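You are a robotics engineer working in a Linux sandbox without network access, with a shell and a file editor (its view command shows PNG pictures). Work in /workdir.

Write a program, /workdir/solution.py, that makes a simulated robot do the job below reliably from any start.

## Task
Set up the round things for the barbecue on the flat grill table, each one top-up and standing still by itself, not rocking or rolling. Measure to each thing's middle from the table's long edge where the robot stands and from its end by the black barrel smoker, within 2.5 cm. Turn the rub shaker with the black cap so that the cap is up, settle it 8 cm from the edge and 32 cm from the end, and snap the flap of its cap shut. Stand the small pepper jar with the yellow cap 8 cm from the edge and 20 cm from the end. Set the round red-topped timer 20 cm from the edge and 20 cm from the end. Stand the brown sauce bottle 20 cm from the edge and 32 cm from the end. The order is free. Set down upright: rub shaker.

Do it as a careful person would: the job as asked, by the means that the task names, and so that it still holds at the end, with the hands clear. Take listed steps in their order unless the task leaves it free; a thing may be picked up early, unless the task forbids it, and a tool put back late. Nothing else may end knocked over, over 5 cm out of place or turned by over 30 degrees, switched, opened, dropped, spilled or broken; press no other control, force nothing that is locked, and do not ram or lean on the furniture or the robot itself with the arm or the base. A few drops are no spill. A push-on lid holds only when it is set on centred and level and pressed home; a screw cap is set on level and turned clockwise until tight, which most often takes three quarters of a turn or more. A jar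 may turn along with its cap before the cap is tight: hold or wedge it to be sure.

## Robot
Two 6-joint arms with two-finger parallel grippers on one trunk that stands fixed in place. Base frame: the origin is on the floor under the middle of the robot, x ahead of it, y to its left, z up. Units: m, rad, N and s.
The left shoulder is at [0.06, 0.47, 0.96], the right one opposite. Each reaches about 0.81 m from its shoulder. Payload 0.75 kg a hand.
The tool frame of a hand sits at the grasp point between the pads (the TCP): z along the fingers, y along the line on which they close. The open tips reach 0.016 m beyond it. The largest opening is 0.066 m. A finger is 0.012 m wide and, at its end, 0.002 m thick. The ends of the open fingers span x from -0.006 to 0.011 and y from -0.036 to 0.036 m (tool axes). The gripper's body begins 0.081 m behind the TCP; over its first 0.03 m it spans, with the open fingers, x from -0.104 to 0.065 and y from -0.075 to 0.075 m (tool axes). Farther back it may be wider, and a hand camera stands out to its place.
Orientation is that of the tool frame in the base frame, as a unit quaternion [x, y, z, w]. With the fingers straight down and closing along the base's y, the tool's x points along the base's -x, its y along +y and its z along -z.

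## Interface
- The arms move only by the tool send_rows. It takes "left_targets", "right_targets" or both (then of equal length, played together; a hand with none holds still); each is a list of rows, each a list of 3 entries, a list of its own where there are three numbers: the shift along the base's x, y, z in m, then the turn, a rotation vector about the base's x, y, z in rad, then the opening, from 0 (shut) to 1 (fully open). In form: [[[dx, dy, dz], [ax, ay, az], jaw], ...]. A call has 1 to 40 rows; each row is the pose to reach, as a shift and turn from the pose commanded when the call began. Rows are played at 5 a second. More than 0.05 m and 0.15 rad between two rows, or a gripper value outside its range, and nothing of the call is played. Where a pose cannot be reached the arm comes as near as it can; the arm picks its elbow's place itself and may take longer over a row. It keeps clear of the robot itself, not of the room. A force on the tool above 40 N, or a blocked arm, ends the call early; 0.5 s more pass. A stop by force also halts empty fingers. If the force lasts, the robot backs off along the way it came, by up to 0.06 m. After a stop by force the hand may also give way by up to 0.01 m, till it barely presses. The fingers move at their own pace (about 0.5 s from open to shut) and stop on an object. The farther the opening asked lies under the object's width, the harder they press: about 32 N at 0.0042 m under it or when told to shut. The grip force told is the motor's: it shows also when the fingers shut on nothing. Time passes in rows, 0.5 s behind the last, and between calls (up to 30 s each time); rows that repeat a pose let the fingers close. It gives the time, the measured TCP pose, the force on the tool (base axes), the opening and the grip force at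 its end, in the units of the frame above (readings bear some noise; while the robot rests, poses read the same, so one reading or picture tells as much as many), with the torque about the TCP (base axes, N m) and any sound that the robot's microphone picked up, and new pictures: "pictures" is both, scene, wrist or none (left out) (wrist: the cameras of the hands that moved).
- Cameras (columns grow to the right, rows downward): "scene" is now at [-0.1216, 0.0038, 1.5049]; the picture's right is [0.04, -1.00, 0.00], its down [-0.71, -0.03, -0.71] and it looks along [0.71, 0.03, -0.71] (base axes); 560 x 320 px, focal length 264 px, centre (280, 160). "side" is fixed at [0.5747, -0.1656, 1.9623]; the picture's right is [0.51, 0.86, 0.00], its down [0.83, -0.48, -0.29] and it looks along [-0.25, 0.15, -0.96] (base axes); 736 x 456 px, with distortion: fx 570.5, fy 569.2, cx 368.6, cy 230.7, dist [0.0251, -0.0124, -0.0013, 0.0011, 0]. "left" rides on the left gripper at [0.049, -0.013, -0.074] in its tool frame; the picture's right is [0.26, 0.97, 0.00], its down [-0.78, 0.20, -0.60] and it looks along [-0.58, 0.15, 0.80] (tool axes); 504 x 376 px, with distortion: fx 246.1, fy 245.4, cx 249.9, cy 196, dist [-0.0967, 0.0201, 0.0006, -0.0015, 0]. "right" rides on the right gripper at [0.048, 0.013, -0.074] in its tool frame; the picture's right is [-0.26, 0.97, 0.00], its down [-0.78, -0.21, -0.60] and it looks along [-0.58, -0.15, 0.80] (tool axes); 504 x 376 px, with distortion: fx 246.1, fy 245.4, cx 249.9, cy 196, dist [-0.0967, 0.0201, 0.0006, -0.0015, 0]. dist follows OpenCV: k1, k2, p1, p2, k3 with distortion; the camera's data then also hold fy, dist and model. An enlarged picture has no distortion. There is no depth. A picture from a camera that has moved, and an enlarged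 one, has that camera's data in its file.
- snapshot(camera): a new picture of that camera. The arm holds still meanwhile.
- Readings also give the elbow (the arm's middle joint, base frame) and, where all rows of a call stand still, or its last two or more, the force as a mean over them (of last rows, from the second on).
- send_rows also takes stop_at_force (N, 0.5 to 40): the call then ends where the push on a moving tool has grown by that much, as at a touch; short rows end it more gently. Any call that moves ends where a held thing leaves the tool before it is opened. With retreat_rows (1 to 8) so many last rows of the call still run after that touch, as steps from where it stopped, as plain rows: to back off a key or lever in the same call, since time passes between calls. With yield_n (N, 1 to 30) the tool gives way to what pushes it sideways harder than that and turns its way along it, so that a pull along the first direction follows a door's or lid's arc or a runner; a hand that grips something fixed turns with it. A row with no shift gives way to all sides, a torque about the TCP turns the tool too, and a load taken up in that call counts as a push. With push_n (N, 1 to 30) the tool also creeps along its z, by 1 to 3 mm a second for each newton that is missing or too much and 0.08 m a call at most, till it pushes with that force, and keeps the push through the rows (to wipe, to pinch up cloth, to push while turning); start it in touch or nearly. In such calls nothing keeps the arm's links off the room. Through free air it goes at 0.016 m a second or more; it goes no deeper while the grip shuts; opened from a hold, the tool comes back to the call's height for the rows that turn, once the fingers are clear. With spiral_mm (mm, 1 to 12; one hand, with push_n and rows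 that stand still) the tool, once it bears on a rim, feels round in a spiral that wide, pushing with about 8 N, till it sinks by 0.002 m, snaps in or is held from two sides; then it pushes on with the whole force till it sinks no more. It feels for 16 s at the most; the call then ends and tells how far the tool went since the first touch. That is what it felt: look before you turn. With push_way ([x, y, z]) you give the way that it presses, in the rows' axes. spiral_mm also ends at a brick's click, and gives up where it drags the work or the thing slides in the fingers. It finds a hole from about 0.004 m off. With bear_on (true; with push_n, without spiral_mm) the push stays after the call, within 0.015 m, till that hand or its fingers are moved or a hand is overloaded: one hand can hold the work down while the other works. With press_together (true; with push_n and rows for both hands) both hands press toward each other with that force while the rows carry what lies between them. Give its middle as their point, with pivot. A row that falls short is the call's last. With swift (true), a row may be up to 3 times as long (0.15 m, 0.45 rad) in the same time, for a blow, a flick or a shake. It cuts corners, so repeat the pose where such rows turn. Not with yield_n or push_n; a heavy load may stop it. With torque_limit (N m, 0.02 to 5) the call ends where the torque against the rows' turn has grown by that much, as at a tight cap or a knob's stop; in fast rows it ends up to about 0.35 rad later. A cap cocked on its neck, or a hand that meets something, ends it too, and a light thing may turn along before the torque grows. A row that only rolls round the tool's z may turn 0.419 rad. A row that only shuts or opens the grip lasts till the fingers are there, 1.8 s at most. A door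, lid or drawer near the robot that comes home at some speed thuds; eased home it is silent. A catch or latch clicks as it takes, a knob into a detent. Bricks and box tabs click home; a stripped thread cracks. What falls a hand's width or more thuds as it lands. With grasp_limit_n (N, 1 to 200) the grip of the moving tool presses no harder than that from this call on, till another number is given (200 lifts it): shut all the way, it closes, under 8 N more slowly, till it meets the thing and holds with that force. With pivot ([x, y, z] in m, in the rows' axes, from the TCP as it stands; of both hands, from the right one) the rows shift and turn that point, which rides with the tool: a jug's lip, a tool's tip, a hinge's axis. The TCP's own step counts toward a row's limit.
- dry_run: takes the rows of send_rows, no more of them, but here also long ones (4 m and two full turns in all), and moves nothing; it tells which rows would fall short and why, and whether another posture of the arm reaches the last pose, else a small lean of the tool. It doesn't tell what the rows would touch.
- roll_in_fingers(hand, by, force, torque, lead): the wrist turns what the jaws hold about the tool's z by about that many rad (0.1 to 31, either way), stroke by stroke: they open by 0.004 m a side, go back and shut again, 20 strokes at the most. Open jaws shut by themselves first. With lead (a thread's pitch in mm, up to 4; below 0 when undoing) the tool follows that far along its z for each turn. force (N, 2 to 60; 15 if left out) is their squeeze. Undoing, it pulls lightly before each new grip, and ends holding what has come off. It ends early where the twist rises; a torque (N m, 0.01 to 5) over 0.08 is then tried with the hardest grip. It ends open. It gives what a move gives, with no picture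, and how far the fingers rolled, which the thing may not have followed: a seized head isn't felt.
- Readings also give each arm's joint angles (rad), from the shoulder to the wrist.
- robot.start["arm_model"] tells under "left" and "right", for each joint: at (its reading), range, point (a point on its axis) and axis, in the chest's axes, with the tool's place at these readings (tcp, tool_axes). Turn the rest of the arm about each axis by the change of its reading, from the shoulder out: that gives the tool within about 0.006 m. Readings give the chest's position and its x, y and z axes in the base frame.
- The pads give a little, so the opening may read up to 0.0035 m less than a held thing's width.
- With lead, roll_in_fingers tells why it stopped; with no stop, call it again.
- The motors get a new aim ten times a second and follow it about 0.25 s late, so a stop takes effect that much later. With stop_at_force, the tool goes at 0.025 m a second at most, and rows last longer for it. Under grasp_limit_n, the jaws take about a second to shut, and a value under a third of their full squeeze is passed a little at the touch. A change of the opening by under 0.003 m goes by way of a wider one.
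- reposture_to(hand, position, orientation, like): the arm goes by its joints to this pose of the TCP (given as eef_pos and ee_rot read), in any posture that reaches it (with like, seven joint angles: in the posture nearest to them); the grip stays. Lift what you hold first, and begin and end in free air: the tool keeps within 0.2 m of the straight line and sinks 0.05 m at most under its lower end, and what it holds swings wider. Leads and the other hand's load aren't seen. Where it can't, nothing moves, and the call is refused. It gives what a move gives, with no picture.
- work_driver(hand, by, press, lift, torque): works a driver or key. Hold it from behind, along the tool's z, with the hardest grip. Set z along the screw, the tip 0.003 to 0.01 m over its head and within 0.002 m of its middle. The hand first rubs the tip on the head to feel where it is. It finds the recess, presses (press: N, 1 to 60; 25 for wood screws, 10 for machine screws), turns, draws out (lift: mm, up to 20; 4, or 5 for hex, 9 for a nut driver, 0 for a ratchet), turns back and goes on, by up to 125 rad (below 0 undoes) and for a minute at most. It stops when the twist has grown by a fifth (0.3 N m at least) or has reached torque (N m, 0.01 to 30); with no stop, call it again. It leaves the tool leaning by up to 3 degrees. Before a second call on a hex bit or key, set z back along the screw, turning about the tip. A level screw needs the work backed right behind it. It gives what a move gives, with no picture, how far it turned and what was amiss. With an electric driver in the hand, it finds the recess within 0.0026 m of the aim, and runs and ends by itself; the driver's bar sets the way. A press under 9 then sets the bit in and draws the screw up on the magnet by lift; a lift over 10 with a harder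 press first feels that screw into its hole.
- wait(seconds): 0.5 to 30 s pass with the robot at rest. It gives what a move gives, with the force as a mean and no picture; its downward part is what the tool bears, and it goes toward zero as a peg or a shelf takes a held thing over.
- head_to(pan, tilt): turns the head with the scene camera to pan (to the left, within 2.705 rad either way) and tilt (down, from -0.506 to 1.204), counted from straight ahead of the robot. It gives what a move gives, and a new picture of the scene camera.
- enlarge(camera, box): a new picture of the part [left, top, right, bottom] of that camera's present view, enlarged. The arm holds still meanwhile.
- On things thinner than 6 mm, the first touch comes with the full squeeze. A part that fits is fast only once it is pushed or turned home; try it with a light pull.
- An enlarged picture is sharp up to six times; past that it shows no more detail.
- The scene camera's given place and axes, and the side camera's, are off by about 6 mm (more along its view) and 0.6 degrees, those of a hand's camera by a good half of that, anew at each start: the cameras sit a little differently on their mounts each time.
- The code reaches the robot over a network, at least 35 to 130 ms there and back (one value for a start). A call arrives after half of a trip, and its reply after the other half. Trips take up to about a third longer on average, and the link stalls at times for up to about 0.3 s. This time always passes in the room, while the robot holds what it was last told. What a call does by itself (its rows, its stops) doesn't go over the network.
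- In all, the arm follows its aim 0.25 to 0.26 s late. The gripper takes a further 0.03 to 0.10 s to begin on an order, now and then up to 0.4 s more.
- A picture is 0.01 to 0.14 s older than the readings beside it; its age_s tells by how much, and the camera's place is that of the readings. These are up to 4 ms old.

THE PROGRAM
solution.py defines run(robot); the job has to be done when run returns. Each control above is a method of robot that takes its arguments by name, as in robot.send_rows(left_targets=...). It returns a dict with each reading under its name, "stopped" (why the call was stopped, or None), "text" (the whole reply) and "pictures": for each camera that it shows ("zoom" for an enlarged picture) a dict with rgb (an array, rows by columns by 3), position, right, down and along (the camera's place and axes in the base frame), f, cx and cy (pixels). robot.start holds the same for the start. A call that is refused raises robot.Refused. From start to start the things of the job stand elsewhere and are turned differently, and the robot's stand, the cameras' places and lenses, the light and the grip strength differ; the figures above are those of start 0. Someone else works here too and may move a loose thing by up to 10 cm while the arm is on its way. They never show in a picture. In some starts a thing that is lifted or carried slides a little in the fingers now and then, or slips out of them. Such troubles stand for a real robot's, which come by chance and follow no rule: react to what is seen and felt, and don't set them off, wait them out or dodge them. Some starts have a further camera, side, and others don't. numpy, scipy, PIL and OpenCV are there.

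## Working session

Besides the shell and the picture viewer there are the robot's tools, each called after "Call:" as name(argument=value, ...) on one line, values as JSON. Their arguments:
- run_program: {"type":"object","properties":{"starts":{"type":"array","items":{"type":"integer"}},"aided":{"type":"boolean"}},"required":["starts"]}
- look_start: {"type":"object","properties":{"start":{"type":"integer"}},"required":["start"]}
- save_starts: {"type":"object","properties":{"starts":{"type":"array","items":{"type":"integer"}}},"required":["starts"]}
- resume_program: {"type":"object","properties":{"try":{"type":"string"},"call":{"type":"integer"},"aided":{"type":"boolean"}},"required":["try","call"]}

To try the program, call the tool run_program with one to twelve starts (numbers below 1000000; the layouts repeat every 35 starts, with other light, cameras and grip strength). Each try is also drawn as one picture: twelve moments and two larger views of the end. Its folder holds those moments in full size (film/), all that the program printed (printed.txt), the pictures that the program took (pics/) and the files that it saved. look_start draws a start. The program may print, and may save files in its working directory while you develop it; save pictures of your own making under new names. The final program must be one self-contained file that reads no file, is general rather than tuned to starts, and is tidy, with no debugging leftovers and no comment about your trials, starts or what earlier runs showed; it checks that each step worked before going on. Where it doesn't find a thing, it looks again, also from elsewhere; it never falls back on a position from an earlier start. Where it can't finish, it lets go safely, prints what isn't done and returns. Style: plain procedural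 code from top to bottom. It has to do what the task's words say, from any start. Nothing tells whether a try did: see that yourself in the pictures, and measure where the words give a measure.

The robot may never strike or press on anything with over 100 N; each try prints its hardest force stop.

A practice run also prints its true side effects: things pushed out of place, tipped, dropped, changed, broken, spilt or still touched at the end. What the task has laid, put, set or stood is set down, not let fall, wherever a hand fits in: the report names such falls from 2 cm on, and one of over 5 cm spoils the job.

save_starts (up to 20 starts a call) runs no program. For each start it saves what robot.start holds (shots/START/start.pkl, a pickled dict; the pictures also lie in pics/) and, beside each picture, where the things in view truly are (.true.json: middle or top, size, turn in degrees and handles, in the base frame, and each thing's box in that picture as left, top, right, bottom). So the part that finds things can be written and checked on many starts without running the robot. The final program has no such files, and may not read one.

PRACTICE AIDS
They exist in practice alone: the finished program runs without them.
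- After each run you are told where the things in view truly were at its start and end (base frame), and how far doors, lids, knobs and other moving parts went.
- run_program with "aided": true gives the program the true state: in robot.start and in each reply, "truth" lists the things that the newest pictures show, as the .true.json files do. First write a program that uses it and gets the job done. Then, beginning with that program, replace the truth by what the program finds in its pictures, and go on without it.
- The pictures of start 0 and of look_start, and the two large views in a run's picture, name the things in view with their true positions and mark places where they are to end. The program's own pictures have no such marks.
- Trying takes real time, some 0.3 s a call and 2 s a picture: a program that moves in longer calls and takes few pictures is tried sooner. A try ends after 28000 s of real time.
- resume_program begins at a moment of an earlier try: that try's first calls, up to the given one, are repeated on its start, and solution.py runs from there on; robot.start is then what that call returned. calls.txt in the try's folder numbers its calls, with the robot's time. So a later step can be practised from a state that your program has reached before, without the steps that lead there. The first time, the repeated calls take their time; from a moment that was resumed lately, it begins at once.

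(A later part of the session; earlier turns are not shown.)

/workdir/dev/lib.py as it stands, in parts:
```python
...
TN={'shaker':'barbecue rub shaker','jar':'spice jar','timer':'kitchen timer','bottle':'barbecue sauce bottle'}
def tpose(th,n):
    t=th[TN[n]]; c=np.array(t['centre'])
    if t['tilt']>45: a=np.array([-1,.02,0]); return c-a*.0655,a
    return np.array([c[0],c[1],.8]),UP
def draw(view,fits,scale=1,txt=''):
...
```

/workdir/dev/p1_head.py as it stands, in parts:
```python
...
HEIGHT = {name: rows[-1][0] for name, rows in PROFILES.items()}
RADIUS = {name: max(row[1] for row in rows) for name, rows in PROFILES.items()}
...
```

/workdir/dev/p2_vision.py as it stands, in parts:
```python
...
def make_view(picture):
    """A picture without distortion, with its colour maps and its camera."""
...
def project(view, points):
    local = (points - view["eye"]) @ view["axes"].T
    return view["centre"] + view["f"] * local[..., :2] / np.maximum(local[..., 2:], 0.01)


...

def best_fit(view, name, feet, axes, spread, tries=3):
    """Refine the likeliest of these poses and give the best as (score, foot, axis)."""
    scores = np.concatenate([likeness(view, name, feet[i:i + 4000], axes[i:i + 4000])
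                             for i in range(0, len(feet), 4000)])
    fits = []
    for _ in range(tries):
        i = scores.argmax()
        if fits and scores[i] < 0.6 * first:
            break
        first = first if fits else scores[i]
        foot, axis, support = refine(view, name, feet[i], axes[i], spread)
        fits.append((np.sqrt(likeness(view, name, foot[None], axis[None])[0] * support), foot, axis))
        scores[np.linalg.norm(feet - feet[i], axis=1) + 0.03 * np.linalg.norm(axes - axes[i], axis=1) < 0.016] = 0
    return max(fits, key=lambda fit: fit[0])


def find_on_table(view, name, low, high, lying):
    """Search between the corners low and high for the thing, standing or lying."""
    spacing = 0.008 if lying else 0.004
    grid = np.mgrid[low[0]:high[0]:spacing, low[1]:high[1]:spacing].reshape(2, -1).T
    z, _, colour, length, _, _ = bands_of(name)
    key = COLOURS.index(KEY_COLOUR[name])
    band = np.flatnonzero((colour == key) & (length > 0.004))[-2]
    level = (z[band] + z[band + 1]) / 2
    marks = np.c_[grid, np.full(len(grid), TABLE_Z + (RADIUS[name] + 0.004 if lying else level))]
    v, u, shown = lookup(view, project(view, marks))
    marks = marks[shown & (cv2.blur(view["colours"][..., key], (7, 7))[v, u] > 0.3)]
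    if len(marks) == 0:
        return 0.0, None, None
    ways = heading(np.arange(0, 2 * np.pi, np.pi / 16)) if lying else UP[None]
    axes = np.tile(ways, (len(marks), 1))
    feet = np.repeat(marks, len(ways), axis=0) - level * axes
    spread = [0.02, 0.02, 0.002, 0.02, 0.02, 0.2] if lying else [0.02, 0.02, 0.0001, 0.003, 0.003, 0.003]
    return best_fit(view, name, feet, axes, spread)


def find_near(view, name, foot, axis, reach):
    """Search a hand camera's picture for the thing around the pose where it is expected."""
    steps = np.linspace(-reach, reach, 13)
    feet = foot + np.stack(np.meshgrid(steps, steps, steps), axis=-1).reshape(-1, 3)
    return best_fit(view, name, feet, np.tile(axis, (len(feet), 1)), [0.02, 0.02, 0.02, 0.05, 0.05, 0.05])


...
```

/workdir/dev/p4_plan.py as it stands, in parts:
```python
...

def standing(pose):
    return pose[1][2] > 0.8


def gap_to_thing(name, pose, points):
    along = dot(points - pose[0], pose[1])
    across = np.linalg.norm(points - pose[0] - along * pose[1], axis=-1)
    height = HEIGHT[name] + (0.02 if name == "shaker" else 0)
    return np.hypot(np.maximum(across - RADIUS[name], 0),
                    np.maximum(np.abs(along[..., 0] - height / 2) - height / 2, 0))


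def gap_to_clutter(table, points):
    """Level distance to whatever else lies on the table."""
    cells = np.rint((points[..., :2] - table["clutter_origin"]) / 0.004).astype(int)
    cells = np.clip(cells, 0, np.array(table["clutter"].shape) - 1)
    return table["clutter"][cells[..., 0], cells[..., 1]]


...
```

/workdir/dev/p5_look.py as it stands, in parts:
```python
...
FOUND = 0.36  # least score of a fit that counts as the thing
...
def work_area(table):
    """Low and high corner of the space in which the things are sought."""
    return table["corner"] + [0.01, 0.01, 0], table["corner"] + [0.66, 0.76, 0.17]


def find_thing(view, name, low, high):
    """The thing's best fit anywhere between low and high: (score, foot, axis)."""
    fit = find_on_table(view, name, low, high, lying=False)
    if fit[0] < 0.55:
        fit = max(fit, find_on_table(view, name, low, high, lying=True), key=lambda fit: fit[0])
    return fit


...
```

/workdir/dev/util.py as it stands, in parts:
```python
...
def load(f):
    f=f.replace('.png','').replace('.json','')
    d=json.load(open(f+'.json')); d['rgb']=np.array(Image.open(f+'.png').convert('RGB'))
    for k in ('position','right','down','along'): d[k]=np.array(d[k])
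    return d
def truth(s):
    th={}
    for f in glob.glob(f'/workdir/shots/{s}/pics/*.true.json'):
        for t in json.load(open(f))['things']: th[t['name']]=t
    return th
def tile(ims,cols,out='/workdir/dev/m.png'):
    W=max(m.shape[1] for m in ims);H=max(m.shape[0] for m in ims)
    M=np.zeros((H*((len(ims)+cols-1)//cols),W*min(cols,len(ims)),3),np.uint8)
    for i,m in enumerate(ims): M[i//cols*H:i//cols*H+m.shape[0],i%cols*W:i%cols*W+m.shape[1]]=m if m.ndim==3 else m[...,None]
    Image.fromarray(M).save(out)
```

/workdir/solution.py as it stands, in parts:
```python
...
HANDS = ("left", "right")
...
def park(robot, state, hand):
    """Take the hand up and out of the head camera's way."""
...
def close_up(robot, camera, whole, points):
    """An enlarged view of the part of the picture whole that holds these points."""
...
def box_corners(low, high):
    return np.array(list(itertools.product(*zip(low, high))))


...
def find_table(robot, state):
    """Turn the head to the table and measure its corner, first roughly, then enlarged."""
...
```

```bash
cd /workdir/dev; cat p5_look.py p6_handle.py p8_run.py
```

```text
# ---------------------------------------------------------------- looking

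FOUND = 0.36  # least score of a fit that counts as the thing


def close_up(robot, camera, whole, points):
    """An enlarged view of the part of the picture whole that holds these points."""
    rows, columns = whole["free"].shape
    pixels = project(whole, np.asarray(points))
    low = np.clip(pixels.min(0) - 4, 0, [columns - 40, rows - 24])
    high = np.clip(pixels.max(0) + 4, low + [40, 24], [columns, rows])
    box = [int(low[0]), int(low[1]), int(high[0]), int(high[1])]
    return make_view(robot.enlarge(camera=camera, box=box)["pictures"]["zoom"])


def box_corners(low, high):
    return np.array(list(itertools.product(*zip(low, high))))


def table_corner(view, edge_range, end_range, stretch, slants):
    """The corner between the long edge and the smoker's end, and the directions along both."""
    strength, on_edge, inward = find_rim(view, edge_range, np.array([1.0, 0, 0]), stretch, slants)
    if strength < 0.004:
        return None
    strength, on_end, _ = find_rim(view, end_range, np.array([0, 1.0, 0]),
                                   (on_edge[0] + 0.07, on_edge[0] + 0.26), slants)
    if strength < 0.004:
        return None
    lengthwise = np.cross(UP, inward)
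    return {"corner": on_edge + ((on_end - on_edge) @ lengthwise) * lengthwise,
            "inward": inward, "lengthwise": lengthwise}


def find_table(robot, state):
    """Turn the head to the table and measure its corner, first roughly, then enlarged."""
    for pan, tilt in ((0.0, 0.87), (-0.35, 0.95), (0.3, 0.8)):
        state["reply"] = robot.head_to(pan=pan, tilt=tilt)
        state["scene"] = make_view(state["reply"]["pictures"]["scene"])
        rough = table_corner(state["scene"], (0.1, 0.45), (-0.9, 0.1), (-0.15, 0.5), np.arange(-0.1, 0.101, 0.005))
        if rough:
            x, y, _ = corner = rough["corner"]
            view = close_up(robot, "scene", state["scene"], box_corners(corner - [0.04, 0.04, 0], corner + [0.3, 0.55, 0]))
            table = table_corner(view, (x - 0.03, x + 0.03), (y - 0.03, y + 0.03), (y + 0.07, y + 0.5),
                                 np.arange(-0.1, 0.101, 0.003))
            if table:
                return table
    return None


def work_area(table):
    """Low and high corner of the space in which the things are sought."""
    return table["corner"] + [0.01, 0.01, 0], table["corner"] + [0.66, 0.76, 0.17]


def find_thing(view, name, low, high):
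    """The thing's best fit anywhere between low and high: (score, foot, axis)."""
    fit = find_on_table(view, name, low, high, lying=False)
    if fit[0] < 0.55:
        fit = max(fit, find_on_table(view, name, low, high, lying=True), key=lambda fit: fit[0])
    return fit


def map_clutter(table, view, things):
    """Note how far each spot of the table is from anything there that is not one of the things."""
    origin = table["corner"][:2] - 0.1
    xs, ys = origin[0] + 0.004 * np.arange(220), origin[1] + 0.004 * np.arange(260)
    view = dict(view, free=view["free"].copy())
    for name, (foot, axis) in things.items():
        hull = cv2.convexHull(project(view, outline(name, foot, axis, view["eye"])[0]).astype(np.int32))
        cv2.fillPoly(view["free"], [hull], 0)
        cv2.polylines(view["free"], [hull], True, 0, 7)
    rgb, shown = from_above(view, xs, ys, TABLE_Z + 0.012)
    bare = np.median(rgb[40:85, 45:110].reshape(-1, 3), axis=0)
    ratio = rgb / bare
    odd = (np.ptp(ratio, axis=2) > 0.25 * ratio.max(2) + 0.05) | (ratio.min(2) > 1.55)
    odd[:25], odd[:, :25] = False, False
    odd = cv2.morphologyEx((odd & shown).astype(np.uint8), cv2.MORPH_OPEN, np.ones((2, 2), np.uint8))
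    table["clutter_origin"] = origin
    table["clutter"] = 0.004 * cv2.distanceTransform(1 - odd, cv2.DIST_L2, 5)


def hand_view(robot, state, hand):
    """A new view from the hand's camera, whose mount is gauged by the open fingers in it."""
    view = make_view(robot.snapshot(camera=hand)["pictures"][hand])
    tcp, frame = read_pose(state, hand)
    view["eye"], view["axes"] = frame.T @ (view["eye"] - tcp), view["axes"] @ frame
    if state["jaw"][hand] == 1:
        state["mounts"][hand].append(fit_mount(view))
    eyes, axes, quality = (np.array(column) for column in zip(*state["mounts"][hand]))
    weights = np.maximum(quality, 0.01) ** 8
    view["eye"] = np.average(eyes, axis=0, weights=weights)
    view["axes"] = Rotation.from_matrix(axes).mean(weights).as_matrix()
    hide_fingers(view, state["reply"][hand + "_width"])
    view["eye"], view["axes"] = tcp + frame @ view["eye"], view["axes"] @ frame.T
    return view


def other_views(robot, state, table):
    """Further views of the table, one after the other, for things that the head camera misses."""
    low, high = work_area(table)
    yield close_up(robot, "scene", state["scene"], box_corners(low - [0, 0.05, 0], high + [0.15, 0.3, 0]))
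    if "side" in robot.start["pictures"]:
        yield make_view(robot.snapshot(camera="side")["pictures"]["side"])
    for hand in HANDS:
        toward = unit(((low + high) / 2 - SHOULDER[hand]) * [1, 1, 0])
        frame = grasp_frames(UP, toward, 1.3, 1)
        reach_for(robot, state, hand, SHOULDER[hand] + 0.36 * toward + 0.16 * UP, frame)
        view = hand_view(robot, state, hand)
        park(robot, state, hand)
        yield view


def survey(robot, state, table):
    """Where the things are now; one that is not found is left out."""
    low, high = work_area(table)
    view = close_up(robot, "scene", state["scene"], box_corners(low, high))
    fits = {name: find_thing(view, name, low, high) for name in PLACES}
    further = other_views(robot, state, table)
    while any(fit[0] < FOUND for fit in fits.values()):
        other = next(further, None)
        if other is None:
            break
        fits = {name: fit if fit[0] >= FOUND else find_thing(other, name, low, high + [0.1, 0.3, 0])
                for name, fit in fits.items()}
    things = {name: fit[1:] for name, fit in fits.items() if fit[0] >= FOUND}
    map_clutter(table, view, things)
    return things


def shifted_things(robot, state, table, things):
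    """Those of these things that the head camera now plainly sees somewhere else, with their new poses."""
    low, high = work_area(table)
    view = close_up(robot, "scene", state["scene"], box_corners(low, high))
    shifted = {}
    for name, (foot, axis) in things.items():
        if likeness(view, name, foot[None], axis[None])[0] < 0.45:
            score, *pose = find_thing(view, name, np.maximum(foot - 0.25, low), np.minimum(foot + 0.25, high))
            if score > FOUND + 0.08 and np.linalg.norm(pose[0] - foot) > 0.015:
                shifted[name] = tuple(pose)
    return shifted


# ---------------------------------------------------------------- handling

# Openings that the fingers may read when they hold each thing.
HELD_WIDTH = {"shaker": (0.044, 0.059), "jar": (0.03, 0.047), "timer": (0.052, 0.0645), "bottle": (0.034, 0.0635)}


def merge_looks(looks, axis):
    """Where a point lies by the arm's readings, and the small turn by which they misread the hand.

    Each look holds the TCP, the point and the thing's axis as they appeared from the hand camera.
    """
    rows, values = [np.c_[np.zeros((3, 3)), np.eye(3)] / 0.05], [np.zeros(3)]
    for tcp, point, seen_axis in looks:
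        error = 0.0003 + 0.012 * np.linalg.norm(point - tcp)
        rows += [np.c_[np.eye(3), np.cross(point - tcp, -np.eye(3)).T] / error,
                 np.c_[np.zeros((3, 3)), np.cross(axis, -np.eye(3)).T] / 0.02]
        values += [point / error, (seen_axis - axis) / 0.02]
    solution = np.linalg.lstsq(np.vstack(rows), np.concatenate(values), rcond=None)[0]
    return solution[:3], turn(solution[3:])


def look_at(robot, state, hand, name, pose, level, looks):
    """Add a look at the point at this level of the thing's axis; gives merge_looks, or None if unseen."""
    foot, axis = pose
    point, skew = merge_looks(looks, axis) if looks else (foot + level * axis, np.eye(3))
    tcp = read_pose(state, hand)[0]
    expected = tcp + skew @ (point - level * axis - tcp)
    score, foot, seen_axis = find_near(hand_view(robot, state, hand), name, expected, skew @ axis,
                                       0.01 if looks else 0.03)
    if score < FOUND:
        return None
    looks.append((tcp, foot + level * seen_axis, seen_axis))
    return merge_looks(looks, axis)


def back_away(robot, state, hand, distance):
    tcp, frame = read_pose(state, hand)
    move_to(robot, state, hand, tcp - distance * frame[:, 2], frame, 0.015)


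def holds(state, hand, name):
    return HELD_WIDTH[name][0] < state["reply"][hand + "_width"] < HELD_WIDTH[name][1]


def take(robot, state, table, things, move):
    """Come at the thing under the hand camera's guidance and grip it; gives the grip, or None."""
    name, hand, frame = move["name"], move["hand"], move["pick"]
    foot, axis = things[name]
    point = seen_from_head = foot + GRIP[name] * axis
    skew, looks = np.eye(3), []
    if not reach_for(robot, state, hand, point - LOOKS[0] * frame[:, 2], frame):
        return None
    if shifted_things(robot, state, table, things):
        return None
    for back in LOOKS:
        if looks and not move_to(robot, state, hand, point - back * frame[:, 2], skew @ frame, within=0.003):
            break
        merged = look_at(robot, state, hand, name, things[name], GRIP[name], looks)
        if merged is None or np.linalg.norm(merged[0] - seen_from_head) > 0.045:
            break
        point, skew = merged
    else:
        near = move_to(robot, state, hand, point - 0.036 * frame[:, 2], skew @ frame, 0.008, within=0.0015)
        if near and move_to(robot, state, hand, point, skew @ frame, 0.008, within=0.004):
            tcp = read_pose(state, hand)[0]
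            set_jaw(robot, state, hand, 0.0, 4)
            if holds(state, hand, name):
                return {"foot": frame.T @ (point - tcp) * [1, 0, 1] - GRIP[name] * frame.T @ axis,
                        "axis": frame.T @ axis, "skew": frame.T @ skew @ frame, "offset": point - seen_from_head}
            set_jaw(robot, state, hand, 1.0, 4)
    back_away(robot, state, hand, BACK_OFF)
    return None


def lower_until_borne(robot, state, hand, tcp, frame):
    """Lower a held thing by small steps around the height tcp until the table stops it."""
    move_to(robot, state, hand, tcp + 0.009 * UP, frame, 0.008, within=0.004)
    for _ in range(7):
        before, frame = read_pose(state, hand)
        follow(robot, state, hand, straight(hand, before, frame, before - 0.007 * UP, frame), 0.004)
        if before[2] - read_pose(state, hand)[0][2] < 0.003:
            return True
    return False


def carry_and_set(robot, state, table, things, move, grip):
    """Carry the held thing to its spot and stand it there; tells whether it stayed in the fingers."""
    name, hand = move["name"], move["hand"]
    others = {other: pose for other, pose in things.items() if other != name}
    others.update(shifted_things(robot, state, table, others))
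    tcp, frame = read_pose(state, hand)
    goal = move["spot"] - move["put"] @ grip["foot"]
    load = load_balls(name, grip["foot"], grip["axis"])
    cost, path = plan_carry(table, others, hand, load, (tcp - grip["offset"], frame @ grip["skew"].T), (goal, move["put"]))
    if np.isinf(cost) or not is_free(others, name, move["spot"], 0.008):
        return False
    tcps, frames, _ = arm_pose(hand, path)
    tcps, frames = tcps + grip["offset"], frames @ grip["skew"]
    if not (move_to(robot, state, hand, tcps[0], frames[0], 0.01, within=0.006) and holds(state, hand, name)):
        return False
    if not (follow(robot, state, hand, joints_for(hand, tcps, frames), 0.018) and holds(state, hand, name)):
        return False
    return lower_until_borne(robot, state, hand, goal + grip["offset"], frames[-1])


def move_thing(robot, state, table, things, move):
    hand = move["hand"]
    grip = take(robot, state, table, things, move)
    if grip:
        carry_and_set(robot, state, table, things, move, grip)
        set_jaw(robot, state, hand, 1.0, 6)
        back_away(robot, state, hand, BACK_OFF)
    park(robot, state, hand)


# ---------------------------------------------------------------- the job

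def misplacement(table, name, pose):
    return np.linalg.norm((pose[0] - place_of(table, name))[:2]) if standing(pose) else np.inf


def run(robot):
    state = {"reply": robot.start, "jaw": {hand: 1.0 for hand in HANDS},
             "lead": {hand: np.zeros(6) for hand in HANDS}, "mounts": {hand: [] for hand in HANDS}}
    for hand in HANDS:
        park(robot, state, hand)
    table = find_table(robot, state)
    for _ in range(7):
        things = survey(robot, state, table)
        names = [name for name in things if misplacement(table, name, things[name]) > 0.015]
        move = names and (plan_order(table, things, names) or plan_aside(table, things, names))
        if not move:
            break
        move_thing(robot, state, table, things, move)
```

```bash
cd /workdir/dev; cat hooks.py lib.py util.py t3.py build.sh
```

```text
# ---- development hooks
import time as _time, pickle as _pickle
np.set_printoptions(precision=4, suppress=True, linewidth=200)
_LOG=[]; _T={'calls':0,'views':[], 'truth':{}}
def _mm(v): return (np.asarray(v)*1e3).round(1)
def _deg(v): return np.degrees(np.asarray(v)).round(1)
def _wrap(name,fn):
    orig=globals()[name]
    def w(*a,**k):
        r=orig(*a,**k); fn(r,*a,**k); return r
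    globals()[name]=w
def _draw(view,fits,txt):
    im=(view['rgb']*255*(.6+.4*view['free'][...,None])).astype(np.uint8)
    for n,f,a in fits:
        if f is None: continue
        for p in project(view,outline(n,f,a,view['eye'])[0]):
            x,y=np.rint(p).astype(int)
            if 0<=x<im.shape[1] and 0<=y<im.shape[0]: im[y,x]=(0,255,255)
    cv2.putText(im,txt,(3,14),0,.5,(255,255,0))
    cv2.imwrite('dbg_%03d_%02d.jpg'%(_T['calls'],len(_T['views'])),im[...,::-1]); _T['views'].append(0)
def _fn(r,view,name,foot,axis,reach,*a,**k):
    print(_T['calls'],'   near',name,'%.2f'%r[0],'vs expected',_mm(r[1]+r[2]*GRIP[name]-foot-axis*GRIP[name]),'axis',r[2].round(3))
    _draw(view,[(name,r[1],r[2])],'%s %.2f'%(name,r[0]))
    _LOG.append(('near',name,{k:((v*255).astype(np.uint8) if k=='rgb' else v) for k,v in view.items() if k!='colours'},foot,axis,reach,r))
_wrap('find_near',_fn)
def _ft(r,view,name,*a,**k):
    print(_T['calls'],'  find',name,'%.2f'%r[0],r[1],r[2]); _T['fits']=(_T.get('fits',[]) if _T.get('v') is view else [])+[(name,r[1],r[2])]; _T['v']=view
_wrap('find_thing',_ft)
def _sv(r,robot,state,table):
    _draw(_T['v'],_T['fits'],'survey'); print(_T['calls'],'SURVEY',{n:(_mm((p[0]-place_of(table,n))[:2]).tolist(),standing(p)) for n,p in r.items()})
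    cv2.imwrite('clutter_%03d.png'%_T['calls'],np.clip(table['clutter']*5000,0,255).astype(np.uint8)[::-1,::-1])
_wrap('survey',_sv)
_wrap('find_rim',lambda r,*a,**k:print('  rim',r))
_wrap('find_table',lambda r,*a,**k:print('TABLE',r))
_wrap('shifted_things',lambda r,*a,**k:r and print('SHIFTED',r))
_wrap('fit_mount',lambda r,v:print('   mount',_mm(r[0]),'%.2f'%r[2]))
_wrap('look_at',lambda r,*a,**k:r and print('   merged',r[0],_deg(Rotation.from_matrix(r[1]).as_rotvec())))
def _pl(m,*a,**k):
    az=lambda R:np.degrees(np.arctan2(R[1,2],R[0,2]))
    if m: print('PLAN %s/%s c%.1f sl%.2f az%.0f>%.0f%s'%(m['name'],m['hand'][0],m['cost'],np.arcsin(-m['put'][2,2]),az(m['pick']),az(m['put']),'F' if m['put'][2,0]>0 else ''),m['spot'])
_mt=move_thing
def move_thing(robot,state,table,things,move):
    _pl(move); return _mt(robot,state,table,things,move)
def _fo(r,robot,state,hand,path,*a,**k):
    p,R,_=arm_pose(hand,path[-1]); p1,R1=read_pose(state,hand); y=state['reply']
    print(_T['calls'],'    mv',hand[0],p1,'err',_mm(p1-p),'lat %.1f'%_mm((p1-p)@R[:,1]),'%.1fdeg'%np.degrees(np.linalg.norm(turn_between(R,R1))),'F',y[hand+'_wrist_force'],'w',y[hand+'_width'],y['stopped'] or '',[l for l in y['text'].split('\n') if 'reach' in l or 'sound' in l or 'heard' in l] or '')
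_wrap('follow',_fo)
_wrap('set_jaw',lambda r,robot,state,hand,jaw,*a:print(_T['calls'],'    jaw',jaw,r,read_pose(state,hand)[0],state['reply'][hand+'_finger_force'],state['reply']['stopped'] or '',[l for l in state['reply']['text'].split('\n') if 'sound' in l or 'heard' in l] or ''))
_wrap('take',lambda r,*a:print('TAKE',r and (_mm(r['foot']),_mm(r['offset']),_deg(Rotation.from_matrix(r['skew']).as_rotvec()))))
_wrap('carry_and_set',lambda r,*a:print('SET',r))
_wrap('lower_until_borne',lambda r,robot,state,hand,tcp,*a:print('   borne',r,_mm(read_pose(state,hand)[0]-tcp)))
class _Proxy:
    def __init__(s,r): s._r=r; s.start=r.start; s.Refused=r.Refused
    def __getattr__(s,n):
        f=getattr(s._r,n)
        def g(*a,**k):
            _T['calls']+=1; y=f(*a,**k)
            for t in y.get('truth') or []:
                key=(tuple(t.get('centre',())),t.get('tilt'),t.get('now'))
                if _T['truth'].get(t['name'],key)!=key: print('      TRUTH',t['name'],key)
                _T['truth'][t['name']]=key
            return y
        return g
_run=run
def run(robot):
    try: _run(_Proxy(robot))
    finally:
        _pickle.dump(_LOG,open('log.pkl','wb')); print('cpu %.0f'%_time.process_time())
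        import sys as _s
import glob as _g
for _f in sorted(_g.glob('/workdir/dev/p[0-9]_*.py')): exec(compile(open(_f).read(),_f,'exec'))
from util import *
TN={'shaker':'barbecue rub shaker','jar':'spice jar','timer':'kitchen timer','bottle':'barbecue sauce bottle'}
def tpose(th,n):
    t=th[TN[n]]; c=np.array(t['centre'])
    if t['tilt']>45: a=np.array([-1,.02,0]); return c-a*.0655,a
    return np.array([c[0],c[1],.8]),UP
def draw(view,fits,scale=1,txt=''):
    im=cv2.resize((view['rgb']*255*(.6+.4*view['free'][...,None])).astype(np.uint8),None,fx=scale,fy=scale,interpolation=cv2.INTER_CUBIC)
    for n,f,a in fits:
        if f is None: continue
        for p in project(view,outline(n,f,a,view['eye'])[0]):
            x,y=((p+.5)*scale).astype(int)
            if 0<=x<im.shape[1] and 0<=y<im.shape[0]: im[y:y+2,x:x+2]=(0,255,255)
    cv2.putText(im,txt,(3,14),0,.5,(255,255,0))
    return im
import json,cv2,numpy as np,pickle,glob
from PIL import Image
np.set_printoptions(precision=4,suppress=True,linewidth=200)
def load(f):
    f=f.replace('.png','').replace('.json','')
    d=json.load(open(f+'.json')); d['rgb']=np.array(Image.open(f+'.png').convert('RGB'))
    for k in ('position','right','down','along'): d[k]=np.array(d[k])
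    return d
def truth(s):
    th={}
    for f in glob.glob(f'/workdir/shots/{s}/pics/*.true.json'):
        for t in json.load(open(f))['things']: th[t['name']]=t
    return th
def tile(ims,cols,out='/workdir/dev/m.png'):
    W=max(m.shape[1] for m in ims);H=max(m.shape[0] for m in ims)
    M=np.zeros((H*((len(ims)+cols-1)//cols),W*min(cols,len(ims)),3),np.uint8)
    for i,m in enumerate(ims): M[i//cols*H:i//cols*H+m.shape[0],i%cols*W:i%cols*W+m.shape[1]]=m if m.ndim==3 else m[...,None]
    Image.fromarray(M).save(out)
import sys,time; sys.path.insert(0,'dev')
from lib import *
for s in range(25):
    v=make_view(load(f'shots/{s}/pics/000_scene')); th=truth(s); tb=th['grill table front']['top']; c=np.array([tb[0]-.13,tb[1]-.865,.8])
    t=time.time(); T=table_corner(v,(0.1, 0.45), (-0.9, 0.1), (-0.15, 0.5), np.arange(-0.1, 0.101, 0.005))
    o=[s,T and ((T['corner']-c)[:2]*1e3).round(),T and round(T['inward'][1],3),'%.1fs'%(time.time()-t)]
    lo,hi=work_area(dict(corner=c))
    for n in TN:
        sc,f,a=find_thing(v,n,lo,hi); f0,a0=tpose(th,n); o+=[n,'%.2f'%sc,f is not None and ((f-f0)[:2]*1e3).round(),f is not None and int(np.degrees(np.arccos(min(1,a@a0))))]
    print(*o,'%.1fs'%(time.time()-t))
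#!/bin/bash
cd /workdir; cat dev/p[0-9]_*.py > solution.py
[ "$1" = final ] || cat dev/hooks.py >> solution.py
python3 -c "import ast;ast.parse(open('/workdir/solution.py').read())"; wc -l solution.py
```

```bash
cd /workdir; cat > dev/t4.py <<'E'
import sys,time; sys.path.insert(0,'dev')
from lib import *
ims=[]
for s in range(25):
    v=make_view(load(f'shots/{s}/pics/000_scene')); th=truth(s); tb=th['grill table front']['top']; c=np.array([tb[0]-.13,tb[1]-.865,.8])
    lo,hi=work_area(dict(corner=c))
    f0,a0=tpose(th,'shaker')
    sc,f,a=find_on_table(v,'shaker',lo,hi,True)
    sc2,f2,a2=find_on_table(v,'shaker',f0-[.15,.03,0],f0+[-.09,.03,0],True)
    print(s,'%.2f'%sc,((f-f0)[:2]*1e3).round(),'%.2f'%sc2,f2 is not None and ((f2-f0)[:2]*1e3).round())
    if np.linalg.norm(f-f0)>.04 and len(ims)<8:
        im=draw(v,[('shaker',f,a),('shaker',f2,a2)],3,str(s)); p=project(v,c+[.25,.45,0])*3
        x,y=p.astype(int); ims.append(im[max(y-160,0):y+160,max(x-250,0):x+250])
tile(ims,3)
E
python3 dev/t4.py
```

```text
0 0.51 [338. -44.] 0.60 [14. -2.]
1 0.56 [290. -68.] 0.54 [10.  9.]
2 0.49 [ 271. -514.] 0.56 [-7. -5.]
3 0.52 [ 217. -162.] 0.62 [-5. -2.]
4 0.54 [ 319. -101.] 0.64 [3. 7.]
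5 0.66 [ 6. -0.] 0.66 [ 6. -0.]
6 0.46 [154.  70.] 0.70 [-1. -9.]
7 0.55 [ 518. -394.] 0.52 [7. 1.]
8 0.42 [178.  72.] 0.57 [11.  8.]
9 0.44 [ 235. -423.] 0.53 [2. 9.]
10 0.70 [ 7. -0.] 0.70 [ 7. -0.]
11 0.67 [-14.  -9.] 0.67 [-14.  -9.]
12 0.45 [220. 141.] 0.60 [ 3. -2.]
13 0.50 [329. -79.] 0.53 [  1. -14.]
14 0.49 [235.  73.] 0.59 [13.  1.]
15 0.67 [-1. -2.] 0.67 [-1. -2.]
16 0.42 [ 360. -135.] 0.60 [-1. -5.]
17 0.73 [-5.  2.] 0.73 [-5.  2.]
18 0.53 [299. -50.] 0.61 [10. -4.]
19 0.47 [241.  75.] 0.69 [2. 2.]
20 0.46 [ 462. -618.] 0.50 [ 1. -8.]
21 0.48 [ 319. -134.] 0.68 [-2. -2.]
22 0.36 [328.  47.] 0.52 [-4. 15.]
23 0.51 [324. -51.] 0.59 [ 4. -0.]
24 0.70 [ 5. -6.] 0.70 [ 5. -6.]
```

View /workdir/dev/m.png

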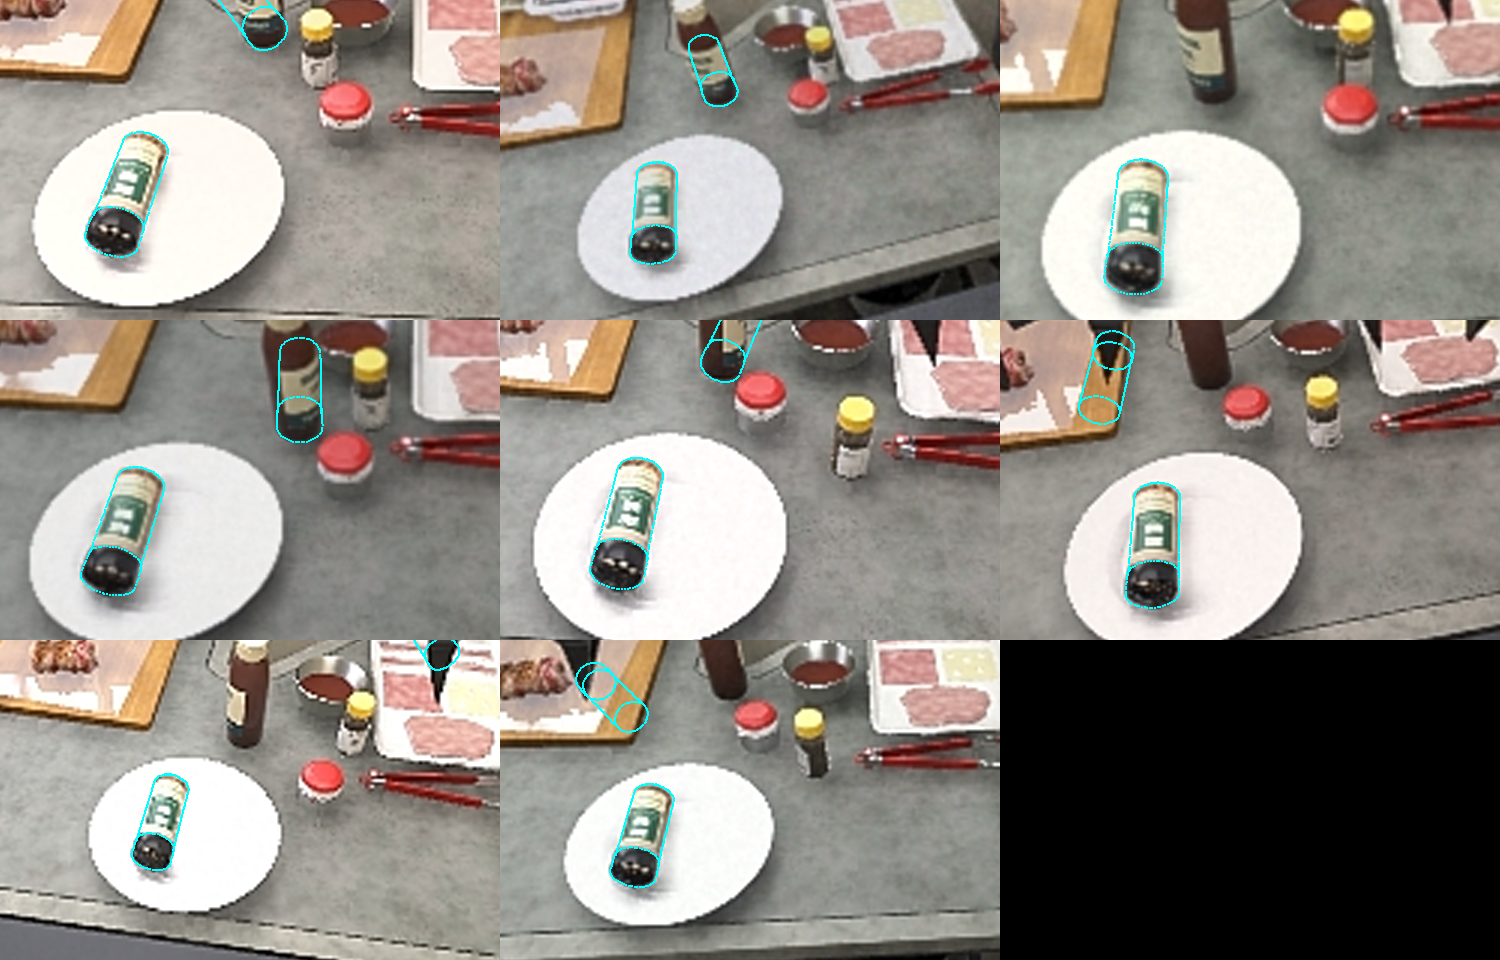

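```bash
cd /workdir; python3 - <<'E'
import re
def sub(f,a,b):
    s=open(f).read(); assert a in s,(f,a); open(f,'w').write(s.replace(a,b))
# move standing / gap_to_thing into geometry
s=open('dev/p4_plan.py').read()
i=s.index('def standing(pose)'); j=s.index('def gap_to_clutter')
blk=s[i:j]; open('dev/p4_plan.py','w').write(s[:i]+s[j:])
h=open('dev/p1_head.py').read().rstrip('\n')+'\n\n\n'+blk
open('dev/p1_head.py','w').write(h)
sub('dev/p2_vision.py','def best_fit(view, name, feet, axes, spread, tries=3):','def best_fit(view, name, feet, axes, spread, tries, apart):')
sub('dev/p2_vision.py','axis=1) < 0.016] = 0','axis=1) < apart] = 0')
sub('dev/p2_vision.py','if fits and scores[i] < 0.6 * first:','if fits and scores[i] < 0.5 * first:')
sub('dev/p2_vision.py','''def find_on_table(view, name, low, high, lying):
    """Search between the corners low and high for the thing, standing or lying."""''','''def find_on_table(view, name, low, high, lying, others):
    """Search between the corners low and high for the thing, standing or lying clear of the others."""''')
sub('dev/p2_vision.py','''    if len(marks) == 0:
        return 0.0, None, None
    ways =''','''    ways =''')
sub('dev/p2_vision.py','''    spread = [0.02, 0.02, 0.002, 0.02, 0.02, 0.2] if lying else [0.02, 0.02, 0.0001, 0.003, 0.003, 0.003]
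    return best_fit(view, name, feet, axes, spread)''','''    core = feet[:, None] + np.linspace(0.1, 0.9, 4)[:, None] * HEIGHT[name] * axes[:, None]
    clear = np.ones(len(feet), bool)
    for other, pose in others.items():
        clear &= gap_to_thing(other, pose, core).min(1) > 0.6 * RADIUS[name]
    if not clear.any():
        return 0.0, None, None
    spread = [0.02, 0.02, 0.002, 0.02, 0.02, 0.2] if lying else [0.02, 0.02, 0.0001, 0.003, 0.003, 0.003]
    return best_fit(view, name, feet[clear], axes[clear], spread, 8 if lying else 4, 0.035 if lying else 0.016)''')
sub('dev/p2_vision.py','[0.02, 0.02, 0.02, 0.05, 0.05, 0.05])','[0.02, 0.02, 0.02, 0.05, 0.05, 0.05],\n                    3, 0.016)')
s=open('dev/p5_look.py').read()
i=s.index('def find_thing('); j=s.index('def map_clutter')
s=s[:i]+'''def find_things(view, names, low, high, known):
    """Poses of those of the named things that the view shows; the clearest fits claim their room first."""
    found = {}
    for lying, least in ((False, SURE), (False, FOUND + 0.06), (True, SURE), (False, FOUND), (True, FOUND + 0.06)):
        for name in sorted(set(names) - set(found), key=HEIGHT.get, reverse=True):
            score, *pose = find_on_table(view, name, low, high, lying, {**known, **found})
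            if score > least:
                found[name] = tuple(pose)
    return found


'''+s[j:]
s=s.replace("FOUND = 0.36  # least score of a fit that counts as the thing","FOUND, SURE = 0.36, 0.5  # least score of a fit that counts as the thing, and one that leaves no doubt")
open('dev/p5_look.py','w').write(s)
E
cat > dev/t3.py <<'E'
import sys,time; sys.path.insert(0,'dev')
from lib import *
import lib
for s in range(25):
    v=make_view(load(f'shots/{s}/pics/000_scene')); th=truth(s); tb=th['grill table front']['top']; c=np.array([tb[0]-.13,tb[1]-.865,.8])
    t=time.time(); o=[s]
    lo,hi=work_area(dict(corner=c))
    F=find_things(v,TN,lo,hi,{})
    for n in TN:
        if n not in F: o+=[n,'-']; continue
        f,a=F[n]; f0,a0=tpose(th,n); e=np.linalg.norm((f-f0)[:2]); o+=[n,'ok' if e<.025 and a@a0>.95 else (((f-f0)[:2]*1e3).round(),a.round(1))]
    print(*o,'%.1fs'%(time.time()-t))
E
python3 dev/t3.py
```

```text
0 shaker ok jar ok timer ok bottle ok 3.3s
1 shaker ok jar ok timer ok bottle ok 2.7s
2 shaker (array([ 341., -510.]), array([-0.2,  1. ,  0. ])) jar ok timer ok bottle ok 2.4s
3 shaker ok jar ok timer ok bottle ok 2.1s
4 shaker (array([ 102., -250.]), array([-0., -0.,  1.])) jar ok timer ok bottle ok 1.2s
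5 shaker ok jar ok timer ok bottle ok 1.5s
6 shaker ok jar ok timer ok bottle ok 2.0s
7 shaker (array([ 510., -515.]), array([-0.8,  0.6, -0. ])) jar ok timer ok bottle ok 1.6s
8 shaker (array([246., 135.]), array([-0.,  0.,  1.])) jar ok timer ok bottle ok 1.2s
9 shaker (array([ 183., -484.]), array([ 0., -0.,  1.])) jar ok timer ok bottle ok 1.9s
10 shaker ok jar ok timer ok bottle ok 1.7s
11 shaker ok jar (array([-49., -14.]), array([-0.,  0.,  1.])) timer ok bottle (array([-27., -15.]), array([-0.,  0.,  1.])) 1.8s
12 shaker (array([329.,  68.]), array([-0.,  0.,  1.])) jar (array([-32.,  -6.]), array([ 0., -0.,  1.])) timer ok bottle ok 2.1s
13 shaker (array([ 356., -464.]), array([ 0., -0.,  1.])) jar (array([-24., -13.]), array([0., 0., 1.])) timer ok bottle ok 1.3s
14 shaker (array([241., 189.]), array([-0.,  0.,  1.])) jar ok timer ok bottle ok 1.9s
15 shaker ok jar ok timer ok bottle ok 2.0s
16 shaker ok jar ok timer ok bottle ok 2.1s
17 shaker ok jar ok timer ok bottle ok 2.2s
18 shaker ok jar ok timer ok bottle ok 2.0s
19 shaker (array([246., 191.]), array([ 0., -0.,  1.])) jar ok timer ok bottle ok 1.4s
20 shaker (array([ 256., -458.]), array([ 0., -0.,  1.])) jar (array([-25.,  -2.]), array([-0.,  0.,  1.])) timer ok bottle ok 1.9s
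21 shaker ok jar ok timer ok bottle ok 2.3s
22 shaker (array([295.,  80.]), array([ 0., -0.,  1.])) jar ok timer ok bottle ok 2.6s
23 shaker ok jar ok timer ok bottle ok 2.2s
24 shaker (array([ 221., -295.]), array([-0., -0.,  1.])) jar ok timer ok bottle ok 1.7s
```

```bash
cd /workdir; dev/build.sh; cat >> solution.py <<'E'

def run(robot):
    state = {"reply": robot.start, "jaw": {hand: 1.0 for hand in HANDS},
             "lead": {hand: np.zeros(6) for hand in HANDS}, "mounts": {hand: [] for hand in HANDS}}
    import io,contextlib
    with contextlib.redirect_stdout(io.StringIO()):
        for hand in HANDS:
            park(robot, state, hand)
        table = find_table(robot, state)
        low, high = work_area(table)
        view = close_up(robot, "scene", state["scene"], box_corners(low, high))
    view.pop('colours')
    _pickle.dump((table,view,{k:v for k,v in state['reply'].items() if k!='pictures'}),open('survey.pkl','wb'))
E
```

```text
1077 solution.py
```

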